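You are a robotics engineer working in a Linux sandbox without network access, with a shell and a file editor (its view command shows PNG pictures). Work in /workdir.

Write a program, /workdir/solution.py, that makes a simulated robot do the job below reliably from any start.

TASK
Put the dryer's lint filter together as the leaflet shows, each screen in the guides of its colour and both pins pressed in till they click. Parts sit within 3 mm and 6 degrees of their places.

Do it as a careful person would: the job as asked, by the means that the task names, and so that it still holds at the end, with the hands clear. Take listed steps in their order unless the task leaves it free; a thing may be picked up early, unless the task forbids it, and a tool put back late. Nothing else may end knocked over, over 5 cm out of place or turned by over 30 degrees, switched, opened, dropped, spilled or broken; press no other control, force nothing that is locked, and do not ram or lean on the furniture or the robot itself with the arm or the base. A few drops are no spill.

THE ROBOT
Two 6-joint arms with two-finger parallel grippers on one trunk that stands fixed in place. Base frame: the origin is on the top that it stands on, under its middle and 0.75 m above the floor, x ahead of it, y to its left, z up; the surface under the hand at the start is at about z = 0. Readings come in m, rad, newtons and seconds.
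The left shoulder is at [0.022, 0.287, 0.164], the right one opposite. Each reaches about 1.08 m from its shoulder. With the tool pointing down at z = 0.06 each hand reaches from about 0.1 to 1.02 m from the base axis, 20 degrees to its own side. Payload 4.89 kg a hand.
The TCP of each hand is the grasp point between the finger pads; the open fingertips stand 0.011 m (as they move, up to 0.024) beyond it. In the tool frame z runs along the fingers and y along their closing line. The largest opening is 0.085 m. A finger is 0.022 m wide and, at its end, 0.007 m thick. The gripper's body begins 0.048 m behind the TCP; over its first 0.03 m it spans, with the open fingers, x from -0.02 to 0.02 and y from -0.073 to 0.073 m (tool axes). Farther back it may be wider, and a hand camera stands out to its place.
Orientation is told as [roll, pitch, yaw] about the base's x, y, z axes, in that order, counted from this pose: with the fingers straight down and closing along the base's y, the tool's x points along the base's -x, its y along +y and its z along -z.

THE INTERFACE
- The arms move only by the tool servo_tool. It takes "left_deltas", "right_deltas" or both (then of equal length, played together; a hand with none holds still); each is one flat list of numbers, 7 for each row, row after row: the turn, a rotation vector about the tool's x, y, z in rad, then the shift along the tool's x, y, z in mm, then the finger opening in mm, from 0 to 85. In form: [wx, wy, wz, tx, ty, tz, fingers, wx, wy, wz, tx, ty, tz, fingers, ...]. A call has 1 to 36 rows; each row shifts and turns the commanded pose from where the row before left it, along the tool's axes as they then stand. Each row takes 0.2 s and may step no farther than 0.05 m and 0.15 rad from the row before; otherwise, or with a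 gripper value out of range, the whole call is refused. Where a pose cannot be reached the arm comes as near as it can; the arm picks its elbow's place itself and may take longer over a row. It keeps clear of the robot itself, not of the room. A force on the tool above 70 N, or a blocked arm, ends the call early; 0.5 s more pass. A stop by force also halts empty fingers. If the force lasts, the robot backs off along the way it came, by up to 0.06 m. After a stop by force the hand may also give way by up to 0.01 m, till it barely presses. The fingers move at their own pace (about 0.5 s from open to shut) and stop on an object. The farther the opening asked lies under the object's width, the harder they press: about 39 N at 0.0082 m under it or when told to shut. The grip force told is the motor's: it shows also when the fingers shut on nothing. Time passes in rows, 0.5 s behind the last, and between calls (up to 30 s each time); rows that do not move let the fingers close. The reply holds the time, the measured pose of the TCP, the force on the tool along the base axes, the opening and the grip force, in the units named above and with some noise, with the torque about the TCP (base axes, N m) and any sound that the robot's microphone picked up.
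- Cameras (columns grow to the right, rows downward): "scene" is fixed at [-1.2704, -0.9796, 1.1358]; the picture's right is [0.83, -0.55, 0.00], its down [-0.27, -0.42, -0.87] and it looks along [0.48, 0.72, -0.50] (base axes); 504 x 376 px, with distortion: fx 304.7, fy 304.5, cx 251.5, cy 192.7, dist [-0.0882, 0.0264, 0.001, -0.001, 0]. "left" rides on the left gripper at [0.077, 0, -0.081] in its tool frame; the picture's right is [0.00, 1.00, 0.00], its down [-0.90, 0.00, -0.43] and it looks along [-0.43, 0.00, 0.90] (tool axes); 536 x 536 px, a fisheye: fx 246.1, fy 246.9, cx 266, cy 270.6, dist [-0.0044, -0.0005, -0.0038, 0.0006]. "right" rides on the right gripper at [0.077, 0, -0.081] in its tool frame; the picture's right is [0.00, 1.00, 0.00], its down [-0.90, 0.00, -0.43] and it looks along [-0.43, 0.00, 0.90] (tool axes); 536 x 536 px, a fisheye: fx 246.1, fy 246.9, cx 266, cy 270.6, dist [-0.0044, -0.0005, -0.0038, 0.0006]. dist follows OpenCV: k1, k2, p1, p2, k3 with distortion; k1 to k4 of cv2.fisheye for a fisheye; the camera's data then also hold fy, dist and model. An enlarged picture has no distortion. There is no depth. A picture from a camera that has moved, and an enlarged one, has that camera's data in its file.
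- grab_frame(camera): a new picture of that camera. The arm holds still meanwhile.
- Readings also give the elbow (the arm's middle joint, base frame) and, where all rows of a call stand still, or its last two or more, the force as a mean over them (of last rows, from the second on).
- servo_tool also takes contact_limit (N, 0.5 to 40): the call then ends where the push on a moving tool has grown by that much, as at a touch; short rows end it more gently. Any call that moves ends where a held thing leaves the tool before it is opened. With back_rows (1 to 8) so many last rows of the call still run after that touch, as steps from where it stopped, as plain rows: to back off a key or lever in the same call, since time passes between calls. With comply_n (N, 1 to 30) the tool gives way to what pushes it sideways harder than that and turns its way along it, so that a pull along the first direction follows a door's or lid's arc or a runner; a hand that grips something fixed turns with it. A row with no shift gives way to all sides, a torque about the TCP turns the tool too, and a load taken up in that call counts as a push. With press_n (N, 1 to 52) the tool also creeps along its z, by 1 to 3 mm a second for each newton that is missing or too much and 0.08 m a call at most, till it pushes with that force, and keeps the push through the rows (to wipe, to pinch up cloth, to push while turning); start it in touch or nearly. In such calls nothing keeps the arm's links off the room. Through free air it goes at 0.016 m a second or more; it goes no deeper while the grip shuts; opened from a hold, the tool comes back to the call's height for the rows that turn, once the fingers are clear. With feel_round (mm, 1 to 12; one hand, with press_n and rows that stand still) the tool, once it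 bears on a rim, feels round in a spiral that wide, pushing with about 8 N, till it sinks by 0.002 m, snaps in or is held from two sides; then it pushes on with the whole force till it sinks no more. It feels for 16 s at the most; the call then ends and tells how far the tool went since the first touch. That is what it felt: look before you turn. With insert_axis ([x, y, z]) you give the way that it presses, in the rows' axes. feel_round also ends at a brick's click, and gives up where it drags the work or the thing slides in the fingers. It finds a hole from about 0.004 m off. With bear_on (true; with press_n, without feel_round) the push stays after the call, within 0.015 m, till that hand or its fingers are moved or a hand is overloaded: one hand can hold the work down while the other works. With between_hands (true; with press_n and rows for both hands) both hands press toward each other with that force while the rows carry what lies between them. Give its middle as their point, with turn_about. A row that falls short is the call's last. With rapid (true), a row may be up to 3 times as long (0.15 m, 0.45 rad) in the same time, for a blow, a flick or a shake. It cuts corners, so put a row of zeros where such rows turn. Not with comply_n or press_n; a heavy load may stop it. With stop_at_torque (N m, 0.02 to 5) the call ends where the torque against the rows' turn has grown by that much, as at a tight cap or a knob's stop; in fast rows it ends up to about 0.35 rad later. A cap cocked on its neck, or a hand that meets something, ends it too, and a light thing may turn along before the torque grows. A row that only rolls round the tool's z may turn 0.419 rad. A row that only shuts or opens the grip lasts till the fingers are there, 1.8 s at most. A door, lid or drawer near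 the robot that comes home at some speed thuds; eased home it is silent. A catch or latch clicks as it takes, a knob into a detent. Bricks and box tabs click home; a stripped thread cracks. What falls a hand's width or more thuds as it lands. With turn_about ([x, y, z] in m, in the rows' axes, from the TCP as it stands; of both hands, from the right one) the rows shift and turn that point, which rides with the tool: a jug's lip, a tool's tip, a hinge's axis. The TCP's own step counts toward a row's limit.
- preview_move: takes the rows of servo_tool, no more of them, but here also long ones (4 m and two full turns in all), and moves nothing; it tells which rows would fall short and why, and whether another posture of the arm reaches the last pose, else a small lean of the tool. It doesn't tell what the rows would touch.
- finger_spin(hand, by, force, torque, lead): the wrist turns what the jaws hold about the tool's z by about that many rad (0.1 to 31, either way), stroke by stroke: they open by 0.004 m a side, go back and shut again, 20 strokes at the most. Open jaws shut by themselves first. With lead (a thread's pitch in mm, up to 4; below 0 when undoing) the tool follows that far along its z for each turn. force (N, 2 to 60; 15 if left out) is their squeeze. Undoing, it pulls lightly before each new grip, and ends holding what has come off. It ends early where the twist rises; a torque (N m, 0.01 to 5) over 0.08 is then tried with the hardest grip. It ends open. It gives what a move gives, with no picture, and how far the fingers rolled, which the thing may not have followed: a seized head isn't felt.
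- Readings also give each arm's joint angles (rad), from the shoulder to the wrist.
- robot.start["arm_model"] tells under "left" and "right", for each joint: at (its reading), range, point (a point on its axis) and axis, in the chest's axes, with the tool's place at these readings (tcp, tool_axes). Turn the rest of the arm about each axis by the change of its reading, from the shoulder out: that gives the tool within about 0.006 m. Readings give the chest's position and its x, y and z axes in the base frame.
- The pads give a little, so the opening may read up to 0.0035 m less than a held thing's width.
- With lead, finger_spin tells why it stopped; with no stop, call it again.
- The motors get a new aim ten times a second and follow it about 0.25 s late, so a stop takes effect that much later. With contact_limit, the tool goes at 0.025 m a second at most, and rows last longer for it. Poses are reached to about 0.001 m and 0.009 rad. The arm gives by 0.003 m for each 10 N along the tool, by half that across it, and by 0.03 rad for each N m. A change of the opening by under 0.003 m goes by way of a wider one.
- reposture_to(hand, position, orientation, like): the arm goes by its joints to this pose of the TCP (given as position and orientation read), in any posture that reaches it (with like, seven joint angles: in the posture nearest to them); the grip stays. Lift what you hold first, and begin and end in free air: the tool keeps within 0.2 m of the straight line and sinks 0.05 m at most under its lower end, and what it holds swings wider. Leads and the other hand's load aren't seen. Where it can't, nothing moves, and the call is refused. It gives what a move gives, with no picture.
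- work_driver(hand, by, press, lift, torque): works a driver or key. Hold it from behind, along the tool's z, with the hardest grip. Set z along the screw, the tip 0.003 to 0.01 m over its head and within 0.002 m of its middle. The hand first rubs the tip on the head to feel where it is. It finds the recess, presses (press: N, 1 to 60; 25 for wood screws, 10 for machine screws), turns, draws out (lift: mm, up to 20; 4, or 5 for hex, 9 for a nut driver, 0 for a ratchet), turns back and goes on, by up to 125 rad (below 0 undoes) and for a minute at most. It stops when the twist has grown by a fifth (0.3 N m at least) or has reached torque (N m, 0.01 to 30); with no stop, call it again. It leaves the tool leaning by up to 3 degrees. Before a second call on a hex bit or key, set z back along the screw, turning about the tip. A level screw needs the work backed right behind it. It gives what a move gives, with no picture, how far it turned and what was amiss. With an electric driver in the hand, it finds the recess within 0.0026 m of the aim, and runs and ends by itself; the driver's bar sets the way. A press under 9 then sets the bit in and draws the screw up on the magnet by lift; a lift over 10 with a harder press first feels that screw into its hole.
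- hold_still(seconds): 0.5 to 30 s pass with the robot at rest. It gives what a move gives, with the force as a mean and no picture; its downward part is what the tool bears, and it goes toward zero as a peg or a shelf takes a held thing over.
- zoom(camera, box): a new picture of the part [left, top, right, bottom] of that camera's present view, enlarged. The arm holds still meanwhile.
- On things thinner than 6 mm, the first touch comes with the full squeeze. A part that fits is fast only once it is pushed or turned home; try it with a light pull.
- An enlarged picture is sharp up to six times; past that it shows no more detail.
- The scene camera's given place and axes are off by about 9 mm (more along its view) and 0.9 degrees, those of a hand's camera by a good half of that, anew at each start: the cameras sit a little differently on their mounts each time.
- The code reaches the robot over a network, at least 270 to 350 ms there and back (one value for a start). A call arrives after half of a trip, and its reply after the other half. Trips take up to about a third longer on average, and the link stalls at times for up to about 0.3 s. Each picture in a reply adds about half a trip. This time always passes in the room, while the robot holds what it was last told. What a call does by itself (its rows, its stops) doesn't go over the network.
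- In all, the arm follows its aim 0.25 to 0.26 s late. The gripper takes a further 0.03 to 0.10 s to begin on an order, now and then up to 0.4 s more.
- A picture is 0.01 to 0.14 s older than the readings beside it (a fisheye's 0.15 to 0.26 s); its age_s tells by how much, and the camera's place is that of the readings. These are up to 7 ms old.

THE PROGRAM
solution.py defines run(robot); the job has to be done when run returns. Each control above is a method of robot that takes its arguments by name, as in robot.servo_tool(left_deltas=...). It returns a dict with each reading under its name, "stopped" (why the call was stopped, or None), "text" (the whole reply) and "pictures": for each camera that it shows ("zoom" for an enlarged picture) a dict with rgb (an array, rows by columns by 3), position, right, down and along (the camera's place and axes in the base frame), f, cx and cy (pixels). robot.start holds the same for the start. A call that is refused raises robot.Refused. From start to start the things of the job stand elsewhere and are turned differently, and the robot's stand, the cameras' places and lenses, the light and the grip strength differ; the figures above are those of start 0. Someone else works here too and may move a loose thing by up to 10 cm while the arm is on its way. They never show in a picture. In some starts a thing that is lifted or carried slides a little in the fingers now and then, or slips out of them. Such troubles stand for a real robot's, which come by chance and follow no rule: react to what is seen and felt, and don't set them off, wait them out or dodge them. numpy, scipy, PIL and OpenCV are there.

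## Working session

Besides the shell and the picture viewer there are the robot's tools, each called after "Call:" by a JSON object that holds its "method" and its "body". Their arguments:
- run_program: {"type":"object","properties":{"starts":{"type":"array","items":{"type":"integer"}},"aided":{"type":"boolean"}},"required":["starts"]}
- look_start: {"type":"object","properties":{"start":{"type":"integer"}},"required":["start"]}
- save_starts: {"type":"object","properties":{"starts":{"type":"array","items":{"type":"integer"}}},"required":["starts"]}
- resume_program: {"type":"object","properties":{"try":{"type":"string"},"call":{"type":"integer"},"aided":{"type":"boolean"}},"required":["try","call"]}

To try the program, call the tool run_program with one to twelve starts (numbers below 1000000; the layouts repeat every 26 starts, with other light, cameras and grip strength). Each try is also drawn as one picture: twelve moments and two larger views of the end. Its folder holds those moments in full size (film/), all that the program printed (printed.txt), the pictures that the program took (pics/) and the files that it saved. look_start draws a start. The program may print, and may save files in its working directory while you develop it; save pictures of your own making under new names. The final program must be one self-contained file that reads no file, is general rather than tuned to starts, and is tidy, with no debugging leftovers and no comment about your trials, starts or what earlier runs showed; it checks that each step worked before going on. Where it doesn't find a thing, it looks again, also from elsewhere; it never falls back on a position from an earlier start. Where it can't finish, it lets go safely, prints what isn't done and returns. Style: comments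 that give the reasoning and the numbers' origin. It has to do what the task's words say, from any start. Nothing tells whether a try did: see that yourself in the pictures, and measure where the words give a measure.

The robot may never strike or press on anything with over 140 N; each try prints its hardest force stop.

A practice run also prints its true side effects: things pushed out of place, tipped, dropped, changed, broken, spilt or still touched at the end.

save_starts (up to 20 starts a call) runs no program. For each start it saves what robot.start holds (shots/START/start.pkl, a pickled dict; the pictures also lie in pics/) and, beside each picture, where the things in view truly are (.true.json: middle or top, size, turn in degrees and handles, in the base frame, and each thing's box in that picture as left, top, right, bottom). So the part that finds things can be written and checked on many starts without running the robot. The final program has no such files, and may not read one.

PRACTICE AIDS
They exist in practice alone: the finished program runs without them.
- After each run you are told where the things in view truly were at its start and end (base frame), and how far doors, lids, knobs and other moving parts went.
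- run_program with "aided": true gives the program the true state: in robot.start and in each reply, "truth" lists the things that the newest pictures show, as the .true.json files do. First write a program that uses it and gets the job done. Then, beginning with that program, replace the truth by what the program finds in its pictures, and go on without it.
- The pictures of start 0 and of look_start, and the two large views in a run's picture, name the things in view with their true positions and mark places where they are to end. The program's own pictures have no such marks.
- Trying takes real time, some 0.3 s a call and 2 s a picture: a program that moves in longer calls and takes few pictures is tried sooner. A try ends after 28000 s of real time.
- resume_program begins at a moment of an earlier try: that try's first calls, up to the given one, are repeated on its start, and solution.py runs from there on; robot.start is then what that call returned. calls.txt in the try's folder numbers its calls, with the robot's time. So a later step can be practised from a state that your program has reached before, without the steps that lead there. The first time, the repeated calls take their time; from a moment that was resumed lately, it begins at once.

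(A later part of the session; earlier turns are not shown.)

Call:
{"method": "run_program", "body": {"starts": [71,20,23,7,9,12]}}

```text
start 71: the program ran to its end; ended at 1035 s after 915 calls; force stops 0; side effects: none; picture: runs/031_start71/film.png
truly, at the start (base frame, m): filter housing middle [0.242, -0.019, 0.026], turned -166.0 degrees; orange mesh screen middle [0.327, 0.197, 0.039], turned -88.0 degrees; green mesh screen middle [0.323, 0.307, 0.039], turned -88.0 degrees; purple mesh screen middle [0.325, 0.252, 0.039], turned -88.0 degrees; filter foam block middle [0.208, 0.311, 0.038], turned -88.0 degrees; filter foam block middle [0.131, 0.123, 0.03], turned 9.0 degrees; seal frame middle [0.194, -0.251, 0.023], turned -90.0 degrees; filter cover middle [0.324, -0.25, 0.032], turned -90.0 degrees; locking pin middle [0.084, 0.087, 0.02], turned 4.0 degrees; locking pin middle [0.103, 0.211, 0.02], turned 154.0 degrees; lint filter leaflet middle [0.51, 0.015, 0.133], turned -89.0 degrees; cream trolley middle [0.361, 0.646, 0.382], turned -95.0 degrees; trolley castor middle [0.53, 0.544, 0.028], turned to -78.2 degrees (shut 0.0, open 360.0); trolley wheel middle [0.529, 0.549, 0.015], turned to 22.2 degrees (shut 0.0, open 360.0); yellow toy chick middle [0.616, 0.341, 0.025], turned -84.0 degrees; purple toy tulip middle [0.652, 0.349, 0.021], turned -96.0 degrees
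truly, at the end (base frame, m): filter housing middle [0.241, -0.02, 0.026], turned -166.0 degrees; orange mesh screen middle [0.3, -0.005, 0.038], turned 14.0 degrees; green mesh screen middle [0.241, -0.019, 0.038], turned -166.0 degrees; purple mesh screen middle [0.183, -0.035, 0.038], turned 15.0 degrees; filter foam block middle [0.212, -0.027, 0.037], turned -166.0 degrees; filter foam block middle [0.269, -0.012, 0.037], turned 14.0 degrees; seal frame middle [0.241, -0.02, 0.043], turned 15.0 degrees; filter cover middle [0.242, -0.019, 0.07], turned 15.0 degrees; locking pin middle [0.139, -0.046, 0.049], turned -107.0 degrees; locking pin middle [0.344, 0.007, 0.048], turned -170.0 degrees; lint filter leaflet middle [0.51, 0.015, 0.133], turned -89.0 degrees; lint filter parts board middle [0.27, 0.25, 0.017], turned -88.0 degrees; lint filter fittings board middle [0.258, -0.251, 0.01], turned -90.0 degrees; top white drawer unit drawer middle [0.119, -0.17, -0.111], slid to 0.0 (shut 0.0, open 0.475); toy panda middle [0.635, 0.272, 0.05], turned -119.0 degrees
truly, parts that move: trolley castor turns from 0 (shut) to 360 (open) degrees: -78.2 at the start, -78.2 to 71.6 on the way, 71.6 at the end; trolley wheel turns from 0 (shut) to 360 (open) degrees: 22.2 at the start, 22.2 to 70.1 on the way, 70.1 at the end; top white drawer unit drawer slides from 0 (shut) to 475 (open) mm: 0 at the start, 0 to 0 on the way, 0 at the end; second white drawer unit drawer slides from 0 (shut) to 475 (open) mm: 0 at the start, 0 to 0 on the way, 0 at the end; trolley castor turns from 0 (shut) to 360 (open) degrees: 71.6 at the start, 71.6 to 71.6 on the way, 71.6 at the end; trolley castor turns from 0 (shut) to 360 (open) degrees: -78.2 at the start, -78.2 to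 -78.2 on the way, -78.2 at the end; trolley wheel turns from 0 (shut) to 360 (open) degrees: 70.1 at the start, 70.1 to 70.1 on the way, 70.1 at the end; trolley wheel turns from 0 (shut) to 360 (open) degrees: 22.2 at the start, 22.2 to 22.2 on the way, 22.2 at the end
the hand didn't arrive (test drop); looking again
the pin was laid down for a better grasp; looking again
the pin can't be brought to its place; looking again
the hand didn't arrive (test drop); looking again
the hand didn't arrive (stopped in row 11 (right hand): the held thing left the tool; the commanded pose is now the measured one); looking again
the filter is together

start 20: the program ran to its end; ended at 989 s after 710 calls; force stops 0; side effects: none; picture: runs/031_start20/film.png
truly, at the start (base frame, m): filter housing middle [0.312, -0.044, 0.026], turned -1.0 degrees; orange mesh screen middle [0.365, 0.198, 0.039], turned -90.0 degrees; green mesh screen middle [0.365, 0.308, 0.039], turned -90.0 degrees; purple mesh screen middle [0.365, 0.253, 0.039], turned -90.0 degrees; filter foam block middle [0.25, 0.317, 0.038], turned -90.0 degrees; filter foam block middle [0.472, 0.287, 0.03], turned 85.0 degrees; seal frame middle [0.261, -0.254, 0.023], turned -90.0 degrees; filter cover middle [0.391, -0.254, 0.032], turned -90.0 degrees; locking pin middle [0.384, 0.039, 0.02], turned -90.0 degrees; locking pin middle [0.228, 0.109, 0.02], turned 136.0 degrees; lint filter leaflet middle [0.56, 0.018, 0.133], turned -90.0 degrees; lint filter parts board middle [0.31, 0.253, 0.017], turned -90.0 degrees; lint filter fittings board middle [0.325, -0.254, 0.01], turned -90.0 degrees; cream trolley middle [0.488, 0.525, 0.382], turned -90.0 degrees; trolley castor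 middle [0.307, 0.433, 0.028], turned to 0.0 degrees (shut 0.0, open 360.0); trolley wheel middle [0.302, 0.433, 0.015], turned to 0.0 degrees (shut 0.0, open 360.0)
truly, at the end (base frame, m): filter housing middle [0.314, -0.043, 0.026], turned 0.0 degrees; orange mesh screen middle [0.254, -0.043, 0.038], turned -179.0 degrees; green mesh screen middle [0.314, -0.043, 0.038], turned 1.0 degrees; purple mesh screen middle [0.374, -0.042, 0.038], turned 1.0 degrees; filter foam block middle [0.345, -0.042, 0.037], turned 0.0 degrees; filter foam block middle [0.285, -0.042, 0.037], turned 1.0 degrees; seal frame middle [0.315, -0.043, 0.043], turned 1.0 degrees; filter cover middle [0.315, -0.043, 0.07], turned 0.0 degrees; locking pin middle [0.208, -0.044, 0.048], turned 168.0 degrees; locking pin middle [0.42, -0.042, 0.048], turned 156.0 degrees; lint filter leaflet middle [0.56, 0.018, 0.133], turned -90.0 degrees; lint filter fittings board middle [0.325, -0.254, 0.01], turned -90.0 degrees; lint filter parts board middle [0.31, 0.253, 0.017], turned -90.0 degrees; top white drawer unit drawer middle [0.169, -0.17, -0.111], slid to 0.0 (shut 0.0, open 0.475)
truly, parts that move: trolley castor turns from 0 (shut) to 360 (open) degrees: 0 at the start, 0 to 0 on the way, 0 at the end; trolley wheel turns from 0 (shut) to 360 (open) degrees: 0 at the start, 0 to 0 on the way, 0 at the end; top white drawer unit drawer slides from 0 (shut) to 475 (open) mm: 0 at the start, 0 to 0 on the way, 0 at the end; trolley castor turns from 0 (shut) to 360 (open) degrees: 0 at the start, 0 to 0 on the way, 0 at the end; trolley castor turns from 0 (shut) to 360 (open) degrees: 0 at the start, 0 to 0 on the way, 0 at the end; trolley wheel turns from 0 (shut) to 360 (open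) degrees: 0 at the start, 0 to 0 on the way, 0 at the end; trolley wheel turns from 0 (shut) to 360 (open) degrees: 0 at the start, 0 to 0 on the way, 0 at the end; third white drawer unit drawer slides from 0 (shut) to 475 (open) mm: 0 at the start, 0 to 0 on the way, 0 at the end
the hand didn't arrive (test drop); looking again
the filter is together

start 23: the program ran to its end; ended at 1127 s after 1021 calls; force stops 0; side effects: none; picture: runs/031_start23/film.png
truly, at the start (base frame, m): filter housing middle [0.21, -0.035, 0.026], turned 4.0 degrees; orange mesh screen middle [0.381, 0.216, 0.039], turned -94.0 degrees; green mesh screen middle [0.388, 0.326, 0.039], turned -94.0 degrees; purple mesh screen middle [0.385, 0.271, 0.039], turned -94.0 degrees; filter foam block middle [0.232, 0.152, 0.03], turned -40.0 degrees; filter foam block middle [0.131, 0.259, 0.03], turned -134.0 degrees; seal frame middle [0.246, -0.265, 0.023], turned -86.0 degrees; filter cover middle [0.375, -0.257, 0.032], turned -86.0 degrees; locking pin middle [0.285, 0.238, 0.028], turned -97.0 degrees; locking pin middle [0.168, 0.08, 0.02], turned -105.0 degrees; lint filter leaflet middle [0.56, 0.018, 0.133], turned -90.0 degrees; lint filter parts board middle [0.33, 0.275, 0.017], turned -94.0 degrees; cream trolley middle [0.488, 0.525, 0.382], turned -90.0 degrees; trolley castor middle [0.307, 0.433, 0.028], turned to 0.0 degrees (shut 0.0, open 360.0); trolley wheel middle [0.302, 0.433, 0.015], turned to 0.0 degrees (shut 0.0, open 360.0); lint filter fittings board middle [0.31, -0.261, 0.01], turned -86.0 degrees
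truly, at the end (base frame, m): filter housing middle [0.212, -0.036, 0.026], turned 4.0 degrees; orange mesh screen middle [0.152, -0.041, 0.038], turned 4.0 degrees; green mesh screen middle [0.212, -0.035, 0.038], turned 4.0 degrees; purple mesh screen middle [0.272, -0.032, 0.038], turned 4.0 degrees; filter foam block middle [0.183, -0.038, 0.037], turned -176.0 degrees; filter foam block middle [0.242, -0.034, 0.037], turned -176.0 degrees; seal frame middle [0.211, -0.036, 0.043], turned 4.0 degrees; filter cover middle [0.212, -0.037, 0.07], turned 4.0 degrees; locking pin middle [0.318, -0.029, 0.048], turned -110.0 degrees; locking pin middle [0.139, 0.022, 0.02], turned -61.0 degrees; lint filter parts board middle [0.33, 0.275, 0.017], turned -94.0 degrees; top white drawer unit drawer middle [0.169, -0.17, -0.111], slid to 0.0 (shut 0.0, open 0.475); lint filter fittings board middle [0.31, -0.261, 0.01], turned -86.0 degrees; lint filter leaflet middle [0.56, 0.018, 0.133], turned -90.0 degrees
truly, parts that move: trolley castor turns from 0 (shut) to 360 (open) degrees: 0 at the start, 0 to 0 on the way, 0 at the end; trolley wheel turns from 0 (shut) to 360 (open) degrees: 0 at the start, 0 to 0 on the way, 0 at the end; top white drawer unit drawer slides from 0 (shut) to 475 (open) mm: 0 at the start, 0 to 0 on the way, 0 at the end; second white drawer unit drawer slides from 0 (shut) to 475 (open) mm: 0 at the start, 0 to 0 on the way, 0 at the end; trolley castor turns from 0 (shut) to 360 (open) degrees: 0 at the start, 0 to 0 on the way, 0 at the end; trolley wheel turns from 0 (shut) to 360 (open) degrees: 0 at the start, 0 to 0 on the way, 0 at the end; trolley castor turns from 0 (shut) to 360 (open) degrees: 0 at the start, 0 to 0 on the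 way, 0 at the end; trolley wheel turns from 0 (shut) to 360 (open) degrees: 0 at the start, 0 to 0 on the way, 0 at the end
the hand didn't arrive (test drop); looking again
the pin isn't where it was; looking again
something is in the way at the pin; looking again
the hand didn't arrive (test drop); looking again
the pin was laid down for a better grasp; looking again
something is in the way at the pin; looking again
SKIPPED pin
the filter is together

start 7: the program ran to its end; ended at 1314 s after 1460 calls; force stops 0; side effects: none; picture: runs/031_start7/film.png
truly, at the start (base frame, m): filter housing middle [0.22, -0.055, 0.026], turned 161.0 degrees; orange mesh screen middle [0.365, 0.148, 0.039], turned -90.0 degrees; green mesh screen middle [0.365, 0.258, 0.039], turned -90.0 degrees; purple mesh screen middle [0.365, 0.203, 0.039], turned -90.0 degrees; filter foam block middle [0.169, 0.292, 0.034], turned 57.0 degrees; filter foam block middle [0.202, 0.194, 0.038], turned 38.0 degrees; seal frame middle [0.261, -0.304, 0.023], turned -90.0 degrees; filter cover middle [0.391, -0.304, 0.032], turned -90.0 degrees; locking pin middle [0.446, 0.239, 0.02], turned -82.0 degrees; locking pin middle [0.185, 0.105, 0.02], turned 154.0 degrees; lint filter leaflet middle [0.56, -0.032, 0.133], turned -90.0 degrees; cream trolley middle [0.488, 0.475, 0.382], turned -90.0 degrees; lint filter parts board middle [0.31, 0.203, 0.017], turned -90.0 degrees; trolley castor middle [0.307, 0.383, 0.028], turned to 0.0 degrees (shut 0.0, open 360.0); trolley wheel middle [0.302, 0.383, 0.015], turned to 0.0 degrees (shut 0.0, open 360.0); lint filter fittings board middle [0.325, -0.304, 0.01], turned -90.0 degrees
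truly, at the end (base frame, m): filter housing middle [0.219, -0.056, 0.026], turned 162.0 degrees; orange mesh screen middle [0.277, -0.075, 0.038], turned -18.0 degrees; green mesh screen middle [0.219, -0.056, 0.038], turned -18.0 degrees; purple mesh screen middle [0.163, -0.037, 0.038], turned -18.0 degrees; filter foam block middle [0.19, -0.047, 0.037], turned 162.0 degrees; filter foam block middle [0.247, -0.065, 0.037], turned 162.0 degrees; seal frame middle [0.218, -0.056, 0.043], turned -18.0 degrees; filter cover middle [0.218, -0.056, 0.07], turned 162.0 degrees; locking pin middle [0.32, -0.089, 0.048], turned 28.0 degrees; locking pin middle [0.119, -0.022, 0.048], turned 8.0 degrees; lint filter parts board middle [0.31, 0.203, 0.017], turned -90.0 degrees; top white drawer unit drawer middle [0.169, -0.22, -0.111], slid to 0.0 (shut 0.0, open 0.475); lint filter fittings board middle [0.325, -0.304, 0.01], turned -90.0 degrees; lint filter leaflet middle [0.56, -0.032, 0.133], turned -90.0 degrees
truly, parts that move: trolley castor turns from 0 (shut) to 360 (open) degrees: 0 at the start, 0 to 0 on the way, 0 at the end; trolley wheel turns from 0 (shut) to 360 (open) degrees: 0 at the start, 0 to 0 on the way, 0 at the end; top white drawer unit drawer slides from 0 (shut) to 475 (open) mm: 0 at the start, 0 to 0 on the way, 0 at the end; second white drawer unit drawer slides from 0 (shut) to 475 (open) mm: 0 at the start, 0 to 0 on the way, 0 at the end; trolley castor turns from 0 (shut) to 360 (open) degrees: 0 at the start, 0 to 0 on the way, 0 at the end; trolley wheel turns from 0 (shut) to 360 (open) degrees: 0 at the start, 0 to 0 on the way, 0 at the end; trolley castor turns from 0 (shut) to 360 (open) degrees: 0 at the start, 0 to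 0 on the way, 0 at the end; trolley wheel turns from 0 (shut) to 360 (open) degrees: 0 at the start, 0 to 0 on the way, 0 at the end
the fingers missed the pin; looking again
the pin isn't where it was; looking again
the pin slipped out; looking again
the hand didn't arrive (test drop); looking again
the pin was laid down for a better grasp; looking again
the filter is together

start 9: the program ran to its end; ended at 742 s after 559 calls; force stops 0; side effects: none; picture: runs/031_start9/film.png
truly, at the start (base frame, m): filter housing middle [0.226, -0.045, 0.026], turned -50.0 degrees; orange mesh screen middle [0.365, 0.148, 0.039], turned -90.0 degrees; green mesh screen middle [0.365, 0.258, 0.039], turned -90.0 degrees; purple mesh screen middle [0.365, 0.203, 0.039], turned -90.0 degrees; filter foam block middle [0.271, 0.245, 0.038], turned -119.0 degrees; filter foam block middle [0.05, 0.183, 0.03], turned -43.0 degrees; seal frame middle [0.248, -0.315, 0.023], turned -94.0 degrees; filter cover middle [0.378, -0.324, 0.032], turned -94.0 degrees; locking pin middle [0.444, 0.208, 0.02], turned -27.0 degrees; locking pin middle [0.167, 0.289, 0.02], turned -30.0 degrees; small spray bottle trigger middle [0.57, 0.769, 0.18], turned to -0.0 degrees (shut 0.0, open 20.0); small spray bottle middle [0.58, 0.74, 0.112], turned -70.0 degrees; lint filter leaflet middle [0.56, -0.032, 0.133], turned -90.0 degrees; cream trolley middle [0.488, 0.475, 0.382], turned -90.0 degrees; lint roller middle [0.34, 0.67, 0.026], turned -6.0 degrees; iron plug middle [0.738, 0.84, 0.18], turned -90.0 degrees
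truly, at the end (base frame, m): filter housing middle [0.226, -0.045, 0.026], turned -50.0 degrees; orange mesh screen middle [0.188, 0.0, 0.038], turned -50.0 degrees; purple mesh screen middle [0.264, -0.092, 0.038], turned -50.0 degrees; filter foam block middle [0.244, -0.068, 0.037], turned -50.0 degrees; seal frame middle [0.225, -0.045, 0.043], turned -50.0 degrees; filter cover middle [0.226, -0.046, 0.07], turned -50.0 degrees; locking pin middle [0.157, 0.036, 0.048], turned 124.0 degrees; locking pin middle [0.294, -0.126, 0.048], turned -39.0 degrees; lint filter fittings board middle [0.312, -0.319, 0.01], turned -94.0 degrees; lint filter leaflet middle [0.56, -0.032, 0.133], turned -90.0 degrees; top white drawer unit drawer middle [0.169, -0.22, -0.111], slid to 0.0 (shut 0.0, open 0.475); lint filter parts board middle [0.31, 0.203, 0.017], turned -90.0 degrees
truly, parts that move: small spray bottle trigger turns from 0 (shut) to 20 (open) degrees: -0 at the start, -0 to -0 on the way, -0 at the end; top white drawer unit drawer slides from 0 (shut) to 475 (open) mm: 0 at the start, 0 to 0 on the way, 0 at the end; second white drawer unit drawer slides from 0 (shut) to 475 (open) mm: 0 at the start, 0 to 0 on the way, 0 at the end; trolley castor turns from 0 (shut) to 360 (open) degrees: 0 at the start, 0 to 0 on the way, 0 at the end; trolley wheel turns from 0 (shut) to 360 (open) degrees: 0 at the start, 0 to 0 on the way, 0 at the end; right white cupboard door turns from 0 (shut) to 108 (open) degrees: 0 at the start, 0 to 0 on the way, 0 at the end; trolley castor turns from 0 (shut) to 360 (open) degrees: 0 at the start, 0 to 0 on the way, 0 at the end; trolley wheel turns from 0 (shut) to 360 (open) degrees: 0 at the start, 0 to 0 on the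 way, 0 at the end
the hand didn't arrive (test drop); looking again
the filter is together

start 12: the program ran to its end; ended at 1401 s after 1627 calls; force stops 0; side effects: none; picture: runs/031_start12/film.png
truly, at the start (base frame, m): filter housing middle [0.31, -0.029, 0.026], turned -172.0 degrees; orange mesh screen middle [0.368, 0.155, 0.039], turned -87.0 degrees; green mesh screen middle [0.362, 0.265, 0.039], turned -87.0 degrees; purple mesh screen middle [0.365, 0.21, 0.039], turned -87.0 degrees; filter foam block middle [0.264, 0.298, 0.037], turned 42.0 degrees; filter foam block middle [0.088, 0.158, 0.03], turned -49.0 degrees; seal frame middle [0.252, -0.326, 0.023], turned -87.0 degrees; filter cover middle [0.382, -0.32, 0.032], turned -87.0 degrees; locking pin middle [0.14, -0.097, 0.02], turned 175.0 degrees; locking pin middle [0.143, -0.017, 0.02], turned 155.0 degrees; lint filter leaflet middle [0.56, -0.032, 0.133], turned -90.0 degrees; cream trolley middle [0.488, 0.475, 0.382], turned -90.0 degrees; lint filter parts board middle [0.31, 0.207, 0.017], turned -87.0 degrees; lint filter fittings board middle [0.316, -0.323, 0.01], turned -87.0 degrees; trolley castor middle [0.307, 0.383, 0.028], turned to 0.0 degrees (shut 0.0, open 360.0); trolley wheel middle [0.302, 0.383, 0.015], turned to 0.0 degrees (shut 0.0, open 360.0)
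truly, at the end (base frame, m): filter housing middle [0.31, -0.03, 0.026], turned -172.0 degrees; orange mesh screen middle [0.37, -0.021, 0.038], turned 8.0 degrees; green mesh screen middle [0.31, -0.029, 0.038], turned -172.0 degrees; purple mesh screen middle [0.25, -0.038, 0.038], turned 8.0 degrees; filter foam block middle [0.279, -0.035, 0.037], turned -172.0 degrees; filter foam block middle [0.34, -0.026, 0.037], turned -172.0 degrees; seal frame middle [0.309, -0.03, 0.043], turned 8.0 degrees; filter cover middle [0.31, -0.03, 0.07], turned -172.0 degrees; locking pin middle [0.379, -0.321, 0.028], turned 99.0 degrees; locking pin middle [0.205, -0.044, 0.048], turned 7.0 degrees; lint filter fittings board middle [0.316, -0.323, 0.01], turned -87.0 degrees; lint filter leaflet middle [0.56, -0.032, 0.133], turned -90.0 degrees; dark brown hand towel middle [0.488, -0.601, 0.013], its own corners [[0.571, -0.734, 0.003], [0.286, -0.634, 0.004], [0.336, -0.683, 0.004], [0.55, -0.759, 0.009]], 27% lying open; slate grey hand towel middle [0.366, -0.673, 0.066], its own corners [[0.52, -0.629, 0.088], [0.168, -0.646, -0.015], [0.209, -0.787, 0.069], [0.539, -0.815, 0.003]], 26% lying open; top white drawer unit drawer middle [0.169, -0.22, -0.111], slid to 0.0 (shut 0.0, open 0.475)
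truly, parts that move: trolley castor turns from 0 (shut) to 360 (open) degrees: 0 at the start, 0 to 5.4 on the way, 5.4 at the end; trolley wheel turns from 0 (shut) to 360 (open) degrees: 0 at the start, -26.9 to 0 on the way, -26.9 at the end; top white drawer unit drawer slides from 0 (shut) to 475 (open) mm: 0 at the start, 0 to 0 on the way, 0 at the end; right white cupboard door turns from 0 (shut) to 108 (open) degrees: 0 at the start, 0 to 0 on the way, 0 at the end; second white drawer unit drawer slides from 0 (shut) to 475 (open) mm: 0 at the start, 0 to 0 on the way, 0 at the end; trolley castor turns from 0 (shut) to 360 (open) degrees: 0 at the start, 0 to 0 on the way, 0 at the end; trolley wheel turns from 0 (shut) to 360 (open) degrees: 0 at the start, 0 to 0 on the way, 0 at the end; trolley castor turns from 0 (shut) to 360 (open) degrees: 0 at the start, 0 to 0 on the way, 0 at the end
the hand didn't arrive (test drop); looking again
the pin was laid down for a better grasp; looking again
the hand didn't arrive (test drop); looking again
the pin was laid down for a better grasp; looking again
SKIPPED pin
the filter is together
```

```bash
cd /workdir && cat lg.sh; for s in 23 12; do echo == $s; awk '/seated cover/{f=1} f' runs/031_start$s/log.txt | grep -Ev 'board|follow|truth|preview' | cut -c1-230; done
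```

```text
#!/bin/bash
sed 's/reply stopped in row/stop row/; s/(right hand): the force on the tool changed.*the tool got//' /workdir/runs/$1/log.txt | grep -Ev "${2:-zzzz}" | cut -c1-${3:-220}
== 23
503.2 v63 c353 seated cover [0.29 0.07 -0.00 -5.23 -2.74 0.79] 0.9 (0.9 0.597 0.897 0.919 0.908 0.904)
503.2 v63 c360 plan 0.853 (0.021 <167.0 79.9 49.1|-180.0 -0.0 100.2> None)
513.2 v65 c366 inspect pin <168.9 80.1 20.6|1.3 0.6 -108.7> 0.83 0.844
513.2 v65 c373 plan 0.841 (0.021 <168.9 80.1 50.0|180.0 0.0 101.3> None)
532.0 v65 c379 gripped 0.0202 [0.03 -0.51 0.41 -7.45 1.56 0.89]
539.4 v65 c383   reply heard: thud <181.6 39.1 160.3|-179.9 -0.3 -173.0> [0.40 -0.40 1.20] [-0.02 0.02 0.04]
539.4 v65 c383 DROP pin 12 0.574 <181.6 39.1 160.3|-179.9 -0.3 -173.0> 0.0117
539.4 v65 c383 PRINT the hand didn't arrive (test drop); looking again
554.4 v68 c394 survey pin ((<139.6 20.8 20.7|-178.0 -1.0 150.4> 0.949) (<285.0 241.6 29.4|-9.5 22.8 -118.2> 0.89))
554.4 v68 c394 survey pin ((<285.0 241.4 29.1|-3.8 -21.8 94.6> 0.904))
554.4 v68 c430 plan 32.2 (0.021 <139.5 40.0 24.4|180.0 -60.0 -89.5> <231.3 151.4 10.5|150.0 -90.0 0.0>)
587.3 v70 c436 inspect pin <138.4 17.9 -3.5|8.9 -5.0 -168.4> 0.711 0.951
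587.3 v70 c436 PRINT the pin isn't where it was; looking again
603.1 v73 c446 survey pin ((<137.2 20.9 19.4|179.4 2.5 140.3> 0.993) (<284.8 238.0 26.9|-2.3 -1.4 116.2> 0.911))
603.1 v73 c446 survey pin ((<284.8 238.1 26.8|-1.4 2.8 -149.1> 0.903))
603.1 v73 c483 plan 34.8 (0.021 <136.0 33.0 28.6|180.0 30.0 95.3> <231.3 151.4 10.5|-30.0 -90.0 0.0>)
633.0 v75 c489 inspect pin <139.6 22.4 21.4|-179.9 0.6 103.4> 0.927 0.821
633.0 v75 c524 plan 32.8 (0.021 <130.4 39.2 25.1|180.0 -60.0 -61.6> <231.3 151.4 10.5|120.0 -90.0 0.0>)
663.1 v77 c530 inspect pin <139.4 21.4 17.7|-178.3 8.7 102.0> 0.977 1
663.1 v77 c565 plan 32.7 (0.021 <130.8 38.5 21.5|180.0 -60.0 -63.1> <130.6 259.0 10.5|-60.0 -90.0 0.0>)
689.7 v77 c568   reply stopped in row 13 (right hand): the force on the tool changed by as much as was asked; the commanded pose now lies on the row's line, as far along as the tool got <130.8 39.0 79.9|-179.8 -60.2 -63.5> [-0.80 
691.1 v77 c569 PRINT something is in the way at the pin; looking again
694.1 v77 c578 plan 0.998 (0.021 <284.8 238.1 56.3|-180.0 0.0 -74.1> None)
705.0 v79 c584 inspect pin <285.4 238.3 27.4|-0.3 -0.3 124.2> 0.808 0.776
705.0 v79 c591 plan 0.846 (0.021 <285.4 238.3 56.9|-180.0 0.0 -70.8> None)
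722.6 v79 c597 gripped 0.021 [0.31 -0.31 0.22 0.90 3.49 0.38]
729.9 v79 c601   reply heard: thud <248.3 18.2 160.2|179.8 0.2 -154.5> [0.80 0.30 1.00] [0.00 0.00 -0.02]
729.9 v79 c601 DROP pin 12 0.561 <248.3 18.2 160.2|179.8 0.2 -154.5> 0.0117
729.9 v79 c601 PRINT the hand didn't arrive (test drop); looking again
745.4 v82 c612 survey pin ((<138.3 20.7 19.4|177.4 -0.3 -8.7> 0.955) (<279.6 26.4 21.7|180.0 -1.9 -19.9> 0.949))
745.4 v82 c612 survey pin ((<279.5 27.6 22.0|-178.4 -10.6 -78.4> 0.956))
745.4 v82 c639 plan 11.4 (0.021 <280.6 46.7 25.7|-180.0 -60.0 -93.3> <231.3 151.4 10.5|150.0 -90.0 0.0>)
774.0 v84 c645 inspect pin <280.5 28.0 19.5|173.3 -1.6 -0.6> 0.982 1
774.0 v84 c674 plan 11.3 (0.021 <280.8 47.1 23.2|-180.0 -60.0 -90.7> <231.3 151.4 10.5|150.0 -90.0 0.0>)
805.9 v84 c680 gripped 0.0209 [0.25 0.99 -0.19 -4.90 -5.90 2.29]
830.5 v84 c689 PRINT the pin was laid down for a better grasp; looking again
831.7 v84 c694 plan 3.8 (0.021 <255.2 137.9 24.9|179.6 -60.2 150.1> None)
841.8 v86 c700 inspect pin <233.2 153.4 11.3|103.0 -89.6 42.5> 0.927 0.969
841.8 v86 c704 plan 3.71 (0.021 <254.8 138.6 23.5|180.0 -60.0 145.6> None)
858.8 v86 c710 gripped 0.0205 [0.30 -0.63 0.08 -2.17 1.26 -1.49]
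869.3 v87 c715 hold [1.59 -0.29 -2.38 0.41 -20 -0.08] (0.756 0.4 0.756 0.75) 0.0205 
874.1 v89 c718 hold [-0.42 -0.04 0.69 -0.43 -3.91 0.25] (0.8 0.378 0.778 0.756) 0.0205 
881.8 v90 c723   reply stopped in row 4 (right hand): the force on the tool changed by as much as was asked; the commanded pose now lies on the row's line, as far along as the tool got <326.6 -31.7 98.7|-179.9 28.7 -11.5> [0.50 0.
881.8 v90 c723 lowered 24.6 0 [0.00 0.00] [0.44 -0.22 -25 -3.37 -0.75 0.57]
884.6 v91 c727 hold [0.29 -0.05 -0.41 0.21 -5.14 -0.12] (0.733 0.356 0.756 0.733) 0.0205 
889.5 v93 c730 hold [-0.51 0.01 0.81 -0.17 -7.73 0.05] (0.756 0.4 0.756 0.733) 0.0205 
897.1 v94 c735   reply stopped in row 3 (right hand): the force on the tool changed by as much as was asked; the commanded pose now lies on the row's line, as far along as the tool got <325.6 -31.2 99.4|-179.9 28.5 -11.2> [0.60 -0
897.1 v94 c735 lowered 25.2 0 [0.00 0.00] [0.50 -0.33 -25 -3.85 -1.50 -3.54]
906.7 v94 c740   reply stopped in row 6 (right hand): the force on the tool changed by as much as was asked; the commanded pose now lies on the row's line, as far along as the tool got <327.3 -31.5 84.0|180.0 28.3 -11.3> [1.00 0.9
906.7 v94 c740 lowered 9.77 0 [0.90 0.00] [-0.32 -0.21 -9.77 -1.34 2.07 -2.50]
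909.1 v94 c741   reply heard: snap <329.3 -31.8 75.3|179.9 28.6 -11.3> [2.70 -3.40 22] [-0.07 0.24 0.04]
909.1 v94 c741 pushed <319.5 -30.0 49.1|-0.0 0.2 -11.1> [2.70 -3.40 22]
921.4 v96 c749 seated pin [-0.07 -1.08 0.22 3.37 3.86 0.73] 1 (1 0.868 0.868 0.211 0.0698)
921.4 v96 c782 plan 36 (0.021 <140.1 32.8 28.6|180.0 30.0 81.3> <231.3 151.4 10.5|-30.0 -90.0 0.0>)
952.1 v98 c788 inspect pin <139.9 22.5 21.7|179.3 0.3 -8.3> 0.928 0.929
952.1 v98 c823 plan 35.3 (0.021 <141.6 34.5 30.9|-180.0 30.0 81.7> <167.0 79.9 10.5|120.0 -90.0 0.0>)
981.1 v98 c826   reply stopped in row 17 (right hand): the force on the tool changed by as much as was asked; the commanded pose now lies on the row's line, as far along as the tool got <141.5 34.4 62.0|179.8 29.9 81.2> [-1.10 0.4
982.4 v98 c827 PRINT something is in the way at the pin; looking again
985.7 v98 c863 plan 37 (0.021 <135.3 33.8 30.9|-180.0 30.0 111.7> <167.0 79.9 10.5|120.0 -90.0 0.0>)
1011.6 v100 c869 inspect pin <139.1 22.1 21.4|179.7 0.6 74.5> 0.907 0.825
1011.6 v100 c904 plan 37 (0.021 <129.6 38.8 25.2|180.0 -60.0 -60.4> <231.3 151.4 10.5|120.0 -90.0 0.0>)
1042.9 v102 c910 inspect pin <139.5 21.0 19.2|179.7 0.7 -92.1> 0.998 0.674
1042.9 v102 c943 plan 36.8 (0.021 <130.6 37.9 22.9|-180.0 -60.0 -62.1> <130.6 259.0 10.5|-60.0 -90.0 0.0>)
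1069.2 v102 c946   reply stopped in row 12 (right hand): the force on the tool changed by as much as was asked; the commanded pose now lies on the row's line, as far along as the tool got <131.6 38.4 80.3|-179.6 -60.0 -62.6> [0.30
1070.5 v102 c947 PRINT something is in the way at the pin; looking again
1073.6 v102 c982 plan 38.2 (0.021 <140.3 40.1 22.9|180.0 -60.0 -92.1> <130.6 259.0 10.5|-60.0 -90.0 0.0>)
1098.2 v104 c988 inspect pin <139.1 21.1 15.8|175.0 -9.3 -92.4> 0.776 0.976
1098.2 v104 c1014 plan 44.8 (0.021 <139.8 36.4 24.6|180.0 -45.0 -92.8> <231.3 151.4 19.0|180.0 0.0 30.0>)
1120.3 v104 c1017   reply stopped in row 18 (right hand): the force on the tool changed by as much as was asked; the commanded pose now lies on the row's line, as far along as the tool got <141.0 36.3 56.0|-179.8 -44.9 -92.8> [0.3
1121.6 v104 c1018 PRINT something is in the way at the pin; looking again
1124.9 v104 c1020 PRINT SKIPPED pin
1126.6 v104 c1021 PRINT the filter is together
1126.6 v104 c1021 real 1.71e+03 cpu 178
== 12
527.3 v63 c371 seated cover [-1.10 0.16 -0.16 7.11 3.09 -4.93] 0.914 (0.914 0.597 0.891 0.571 0.852 0.916)
527.3 v63 c378 plan 0.856 (0.021 <140.9 -17.9 49.9|180.0 0.0 -76.1> None)
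537.5 v65 c384 inspect pin <142.7 -17.0 19.7|-0.6 -2.1 165.1> 0.811 0.756
537.5 v65 c391 plan 0.841 (0.021 <142.7 -17.0 49.2|180.0 0.0 -74.9> None)
557.0 v65 c397 gripped 0.0208 [-0.20 -0.49 0.12 -1.67 -1.48 -5.51]
564.3 v65 c401 DROP pin 12 0.605 <235.6 -17.3 160.2|179.6 -0.3 -153.6> 0.0121
564.3 v65 c401 PRINT the hand didn't arrive (test drop); looking again
579.2 v68 c412 survey pin ((<138.1 -97.8 22.2|-2.2 -2.7 -65.0> 0.94) (<204.7 -113.2 12.1|-171.8 -88.5 57.8> 0.93))
579.2 v68 c412 survey pin ((<204.7 -113.2 12.1|-171.5 -88.4 57.5> 0.936))
579.2 v68 c435 plan 33.8 (0.0235 <209.1 -103.1 30.4|-180.0 -0.0 -132.0> <86.7 156.7 10.5|150.0 -90.0 0.0>)
605.6 v70 c441 inspect pin <206.3 -114.2 10.7|-91.0 -0.3 -26.2> 0.896 0.969
605.6 v70 c466 plan 33.8 (0.0235 <211.2 -104.4 29.0|-180.0 -0.0 -134.2> <86.7 156.7 10.5|-120.0 -90.0 0.0>)
635.3 v70 c472 gripped 0.0236 [0.13 -0.13 -0.09 -2.13 0.67 1.00]
658.3 v70 c481 PRINT the pin was laid down for a better grasp; looking again
659.3 v70 c650 plan 26.2 (0.021 <96.5 174.7 28.1|-180.0 -44.7 -119.7> <379.2 -322.4 28.0|0.0 0.0 90.0>)
735.8 v72 c656 inspect pin <85.3 158.1 10.0|96.3 0.7 148.4> 0.802 0.794
735.8 v72 c784 plan 29.4 (0.021 <97.3 177.5 23.6|-180.0 -51.3 -121.7> <379.2 -322.4 28.0|0.0 0.0 90.0>)
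805.6 v72 c790 gripped 0.0208 [-0.32 -0.55 0.38 0.44 2.66 1.61]
830.2 v72 c798 PRINT the pin was laid down for a better grasp; looking again
831.4 v72 c806 plan 0.958 (0.021 <138.1 -97.8 51.6|-180.0 0.0 99.9> None)
842.4 v74 c812 inspect pin <139.3 -97.0 21.2|-3.1 -2.4 -64.1> 0.823 0.848
842.4 v74 c819 plan 0.84 (0.021 <139.3 -97.0 50.7|-180.0 0.0 100.8> None)
861.7 v74 c825 gripped 0.0208 [-0.27 0.00 0.05 -2.57 -2.53 2.25]
867.9 v74 c829   reply heard: thud <183.7 -89.5 160.1|-179.8 -0.1 140.9> [0.50 0.80 0.40] [-0.02 -0.03 0.00]
867.9 v74 c829 DROP pin 6 0.224 <183.7 -89.5 160.1|-179.8 -0.1 140.9> 0.0121
867.9 v74 c829 PRINT the hand didn't arrive (test drop); looking again
884.3 v77 c840 survey pin ((<377.2 -327.7 28.1|-0.1 2.6 94.8> 0.974) (<179.8 -59.2 9.0|90.6 -0.3 58.7> 0.966))
884.3 v77 c840 survey pin ((<179.7 -59.2 8.9|-90.5 0.1 -121.0> 0.986))
884.3 v77 c847 plan 0.854 (0.021 <377.2 -327.7 57.5|-180.0 0.0 139.8> None)
899.6 v79 c853 inspect pin <378.8 -325.6 26.9|0.2 -0.5 -149.0> 0.829 0.784
899.6 v79 c860 plan 0.848 (0.021 <378.8 -325.6 56.3|-180.0 0.0 136.0> None)
916.9 v79 c866 gripped 0.0206 [0.21 -0.04 0.21 1.44 -1.39 3.08]
930.3 v80 c872 hold [0.41 0.20 -0.88 -1.46 0.51 0.03] (0.703 0.703) 0.0206 
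934.8 v82 c875 hold [0.32 0.15 -0.80 -0.63 0.22 0.02] (0.459 0.459) 0.0206 
946.0 v83 c881 lowered 1.36 0 [0.00 0.00] [-0.02 0.18 -1.36 2.85 -1.41 -0.61]
948.5 v83 c882   reply heard: snap <204.3 -44.1 76.5|179.8 0.1 7.7> [-5.40 -6.60 21] [-0.13 0.13 0.00]
948.5 v83 c882 pushed <204.8 -44.1 47.7|0.2 -0.1 -172.5> [-5.40 -6.60 21]
966.2 v85 c891 seated pin [0.05 -0.65 -2.04 5.63 1.01 -0.01] 0.842 (0.808 0.842 0.41 0.184 0.0952)
966.2 v85 c916 plan 33.6 (0.04 <179.7 -59.2 25.6|180.0 -0.0 -157.0> <86.7 156.7 10.5|120.0 -90.0 0.0>)
993.7 v87 c922 inspect pin <181.3 -58.7 12.2|-163.7 -84.2 -45.9> 0.843 0.905
993.7 v87 c942 plan 34 (0.04 <182.7 -59.5 28.8|175.5 -3.3 -155.3> <137.7 -98.2 10.5|-150.0 -90.0 0.0>)
1024.0 v87 c948 gripped 0.0388 [0.53 -0.67 -0.48 -0.16 0.91 4.58]
1046.9 v87 c957 PRINT the pin was laid down for a better grasp; looking again
1047.9 v87 c1085 plan 29.2 (0.021 <147.5 -92.8 30.7|-179.8 -0.0 -150.0> <86.7 156.7 10.5|-90.0 -90.0 0.0>)
1108.4 v89 c1091 inspect pin <133.4 -101.5 11.6|90.3 -0.0 126.8> 0.96 0.969
1108.4 v89 c1210 plan 29 (0.021 <142.2 -94.9 30.1|-180.0 -0.0 -143.2> <86.7 156.7 10.5|-150.0 -90.0 0.0>)
1174.8 v89 c1216 gripped 0.021 [-0.12 -0.24 0.04 -0.19 8.60 -1.07]
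1190.8 v89 c1221   reply stopped in row 2 (right hand): the force on the tool changed by as much as was asked; the commanded pose now lies on the row's line, as far along as the tool got <94.2 161.8 30.2|179.7 0.0 -149.5> [0.20 -0
1197.8 v89 c1225 PRINT the pin was laid down for a better grasp; looking again
1198.8 v89 c1415 plan 19.4 (0.021 <107.4 169.8 24.1|-180.0 -59.6 -149.5> <379.2 -322.4 28.0|0.0 0.0 60.0>)
1281.3 v91 c1421 inspect pin <85.2 155.6 11.7|-115.7 -88.5 -33.5> 0.97 0.969
1281.3 v91 c1611 plan 19.4 (0.021 <107.7 169.0 24.0|-180.0 -60.0 -149.2> <379.2 -322.4 28.0|0.0 0.0 -90.0>)
1373.6 v91 c1617 gripped 0.0207 [-0.98 -0.42 0.05 -2.80 2.76 0.85]
1391.3 v91 c1621   reply stopped in row 36 (right hand): the force on the tool changed by as much as was asked; the commanded pose now lies on the row's line, as far along as the tool got <379.5 -307.4 54.0|179.8 30.1 89.9> [-0.70
1398.2 v91 c1625 PRINT the pin was laid down for a better grasp; looking again
1399.3 v91 c1626 PRINT SKIPPED pin
1401.0 v91 c1627 PRINT the filter is together
1401.0 v91 c1627 real 2.16e+03 cpu 165
```

```bash
cd /workdir && cat map_pin.txt map_screen.txt map_foam.txt | cut -c1-150; grep -n "HOUSING_BODY" src/*.py
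```

```text
(10, 20, True, '<197 116 19|180 0 -175>') [32.1 21.   1. ] True
(11, 3, False, '<207 63 10|53 -90 0>') [30.9 29.7 19.3  0.9] True
(18, 23, False, '<170 110 10|44 -90 0>') [29.7 20.5  1. ] True
(20, 23, True, '<224 70 19|180 0 148>') [32.1 21.2  1. ] True
(21, 7, True, '<333 181 27|180 0 -116>') [33.1 20.8  1. ] True
(42, 2, False, '<123 92 10|163 -90 0>') [29.5 21.6  1. ] True
(47, 2, False, '<136 197 10|65 -90 0>') [21.1  1. ] True
(48, 3, False, '<152 146 10|-124 -90 0>') [25.  1.] True
(50, 20, False, '<268 121 10|96 -90 0>') [29.2 20.9  1. ] True
(59, 20, False, '<174 217 10|-23 -90 0>') [20.6  1. ] True
(61, 10, True, '<108 -70 19|180 0 -126>') [36.3 11.8  4.5] True
(68, 12, True, '<164 -91 19|180 0 64>') [36.4 32.4 19.1  0.9] True
(79, 2, True, '<180 187 19|180 0 32>') [32.3 22.6  1. ] True
(87, 16, False, '<353 443 10|-41 -90 0>') [24.3  4.1] True
(105, 7, False, '<323 91 10|117 -90 0>') [21.3  1. ] True
(107, 2, True, '<150 256 19|180 0 177>') [32.3 22.6  1. ] True
(111, 12, True, '<157 -50 19|-180 0 -83>') [32.7 19.1  0.9] True
fail 0 of 120 stages [ 0 20 88 10  2] t 35.66102886199951
(16, 14, False, '<335 399 2|-119 -90 0>') [21.8  8.2] True
(39, 25, False, '<429 394 2|21 -90 0>') [20.1  8.1] True
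(65, 4, False, '<249 113 2|-32 -90 0>') [inf] False
(77, 1, False, '<380 421 2|156 -90 0>') [24.5  7.2] True
(81, 1, False, '<451 408 2|25 -90 0>') [23.2] True
fail 1 of 100 stages [ 0 54 45] t 5.134089946746826
(5, 17, False, '<424 126 12|5 -90 0>') [inf] False
(26, 22, False, '<253 39 12|-160 -90 0>') [inf] False
(34, 1, False, '<423 79 12|175 -90 0>') [inf] False
(43, 13, False, '<501 350 12|46 -90 0>') [inf] False
(50, 20, False, '<524 387 12|97 -90 0>') [36.5  8.1] True
(55, 25, False, '<199 122 12|178 -90 0>') [inf] False
(74, 5, False, '<295 232 20|-156 -90 0>') [inf] False
fail 6 of 80 stages [ 0 59 15] t 6.990903377532959
src/b_parts.py:109:HOUSING_BODY = np.array([94, 54, 52]) * MM
src/c_view.py:281:        buried = np.all(np.abs(carry(inv(housing), marks)) < HOUSING_BODY, axis=-1) | (marks[..., 2] < -5 * MM)
```

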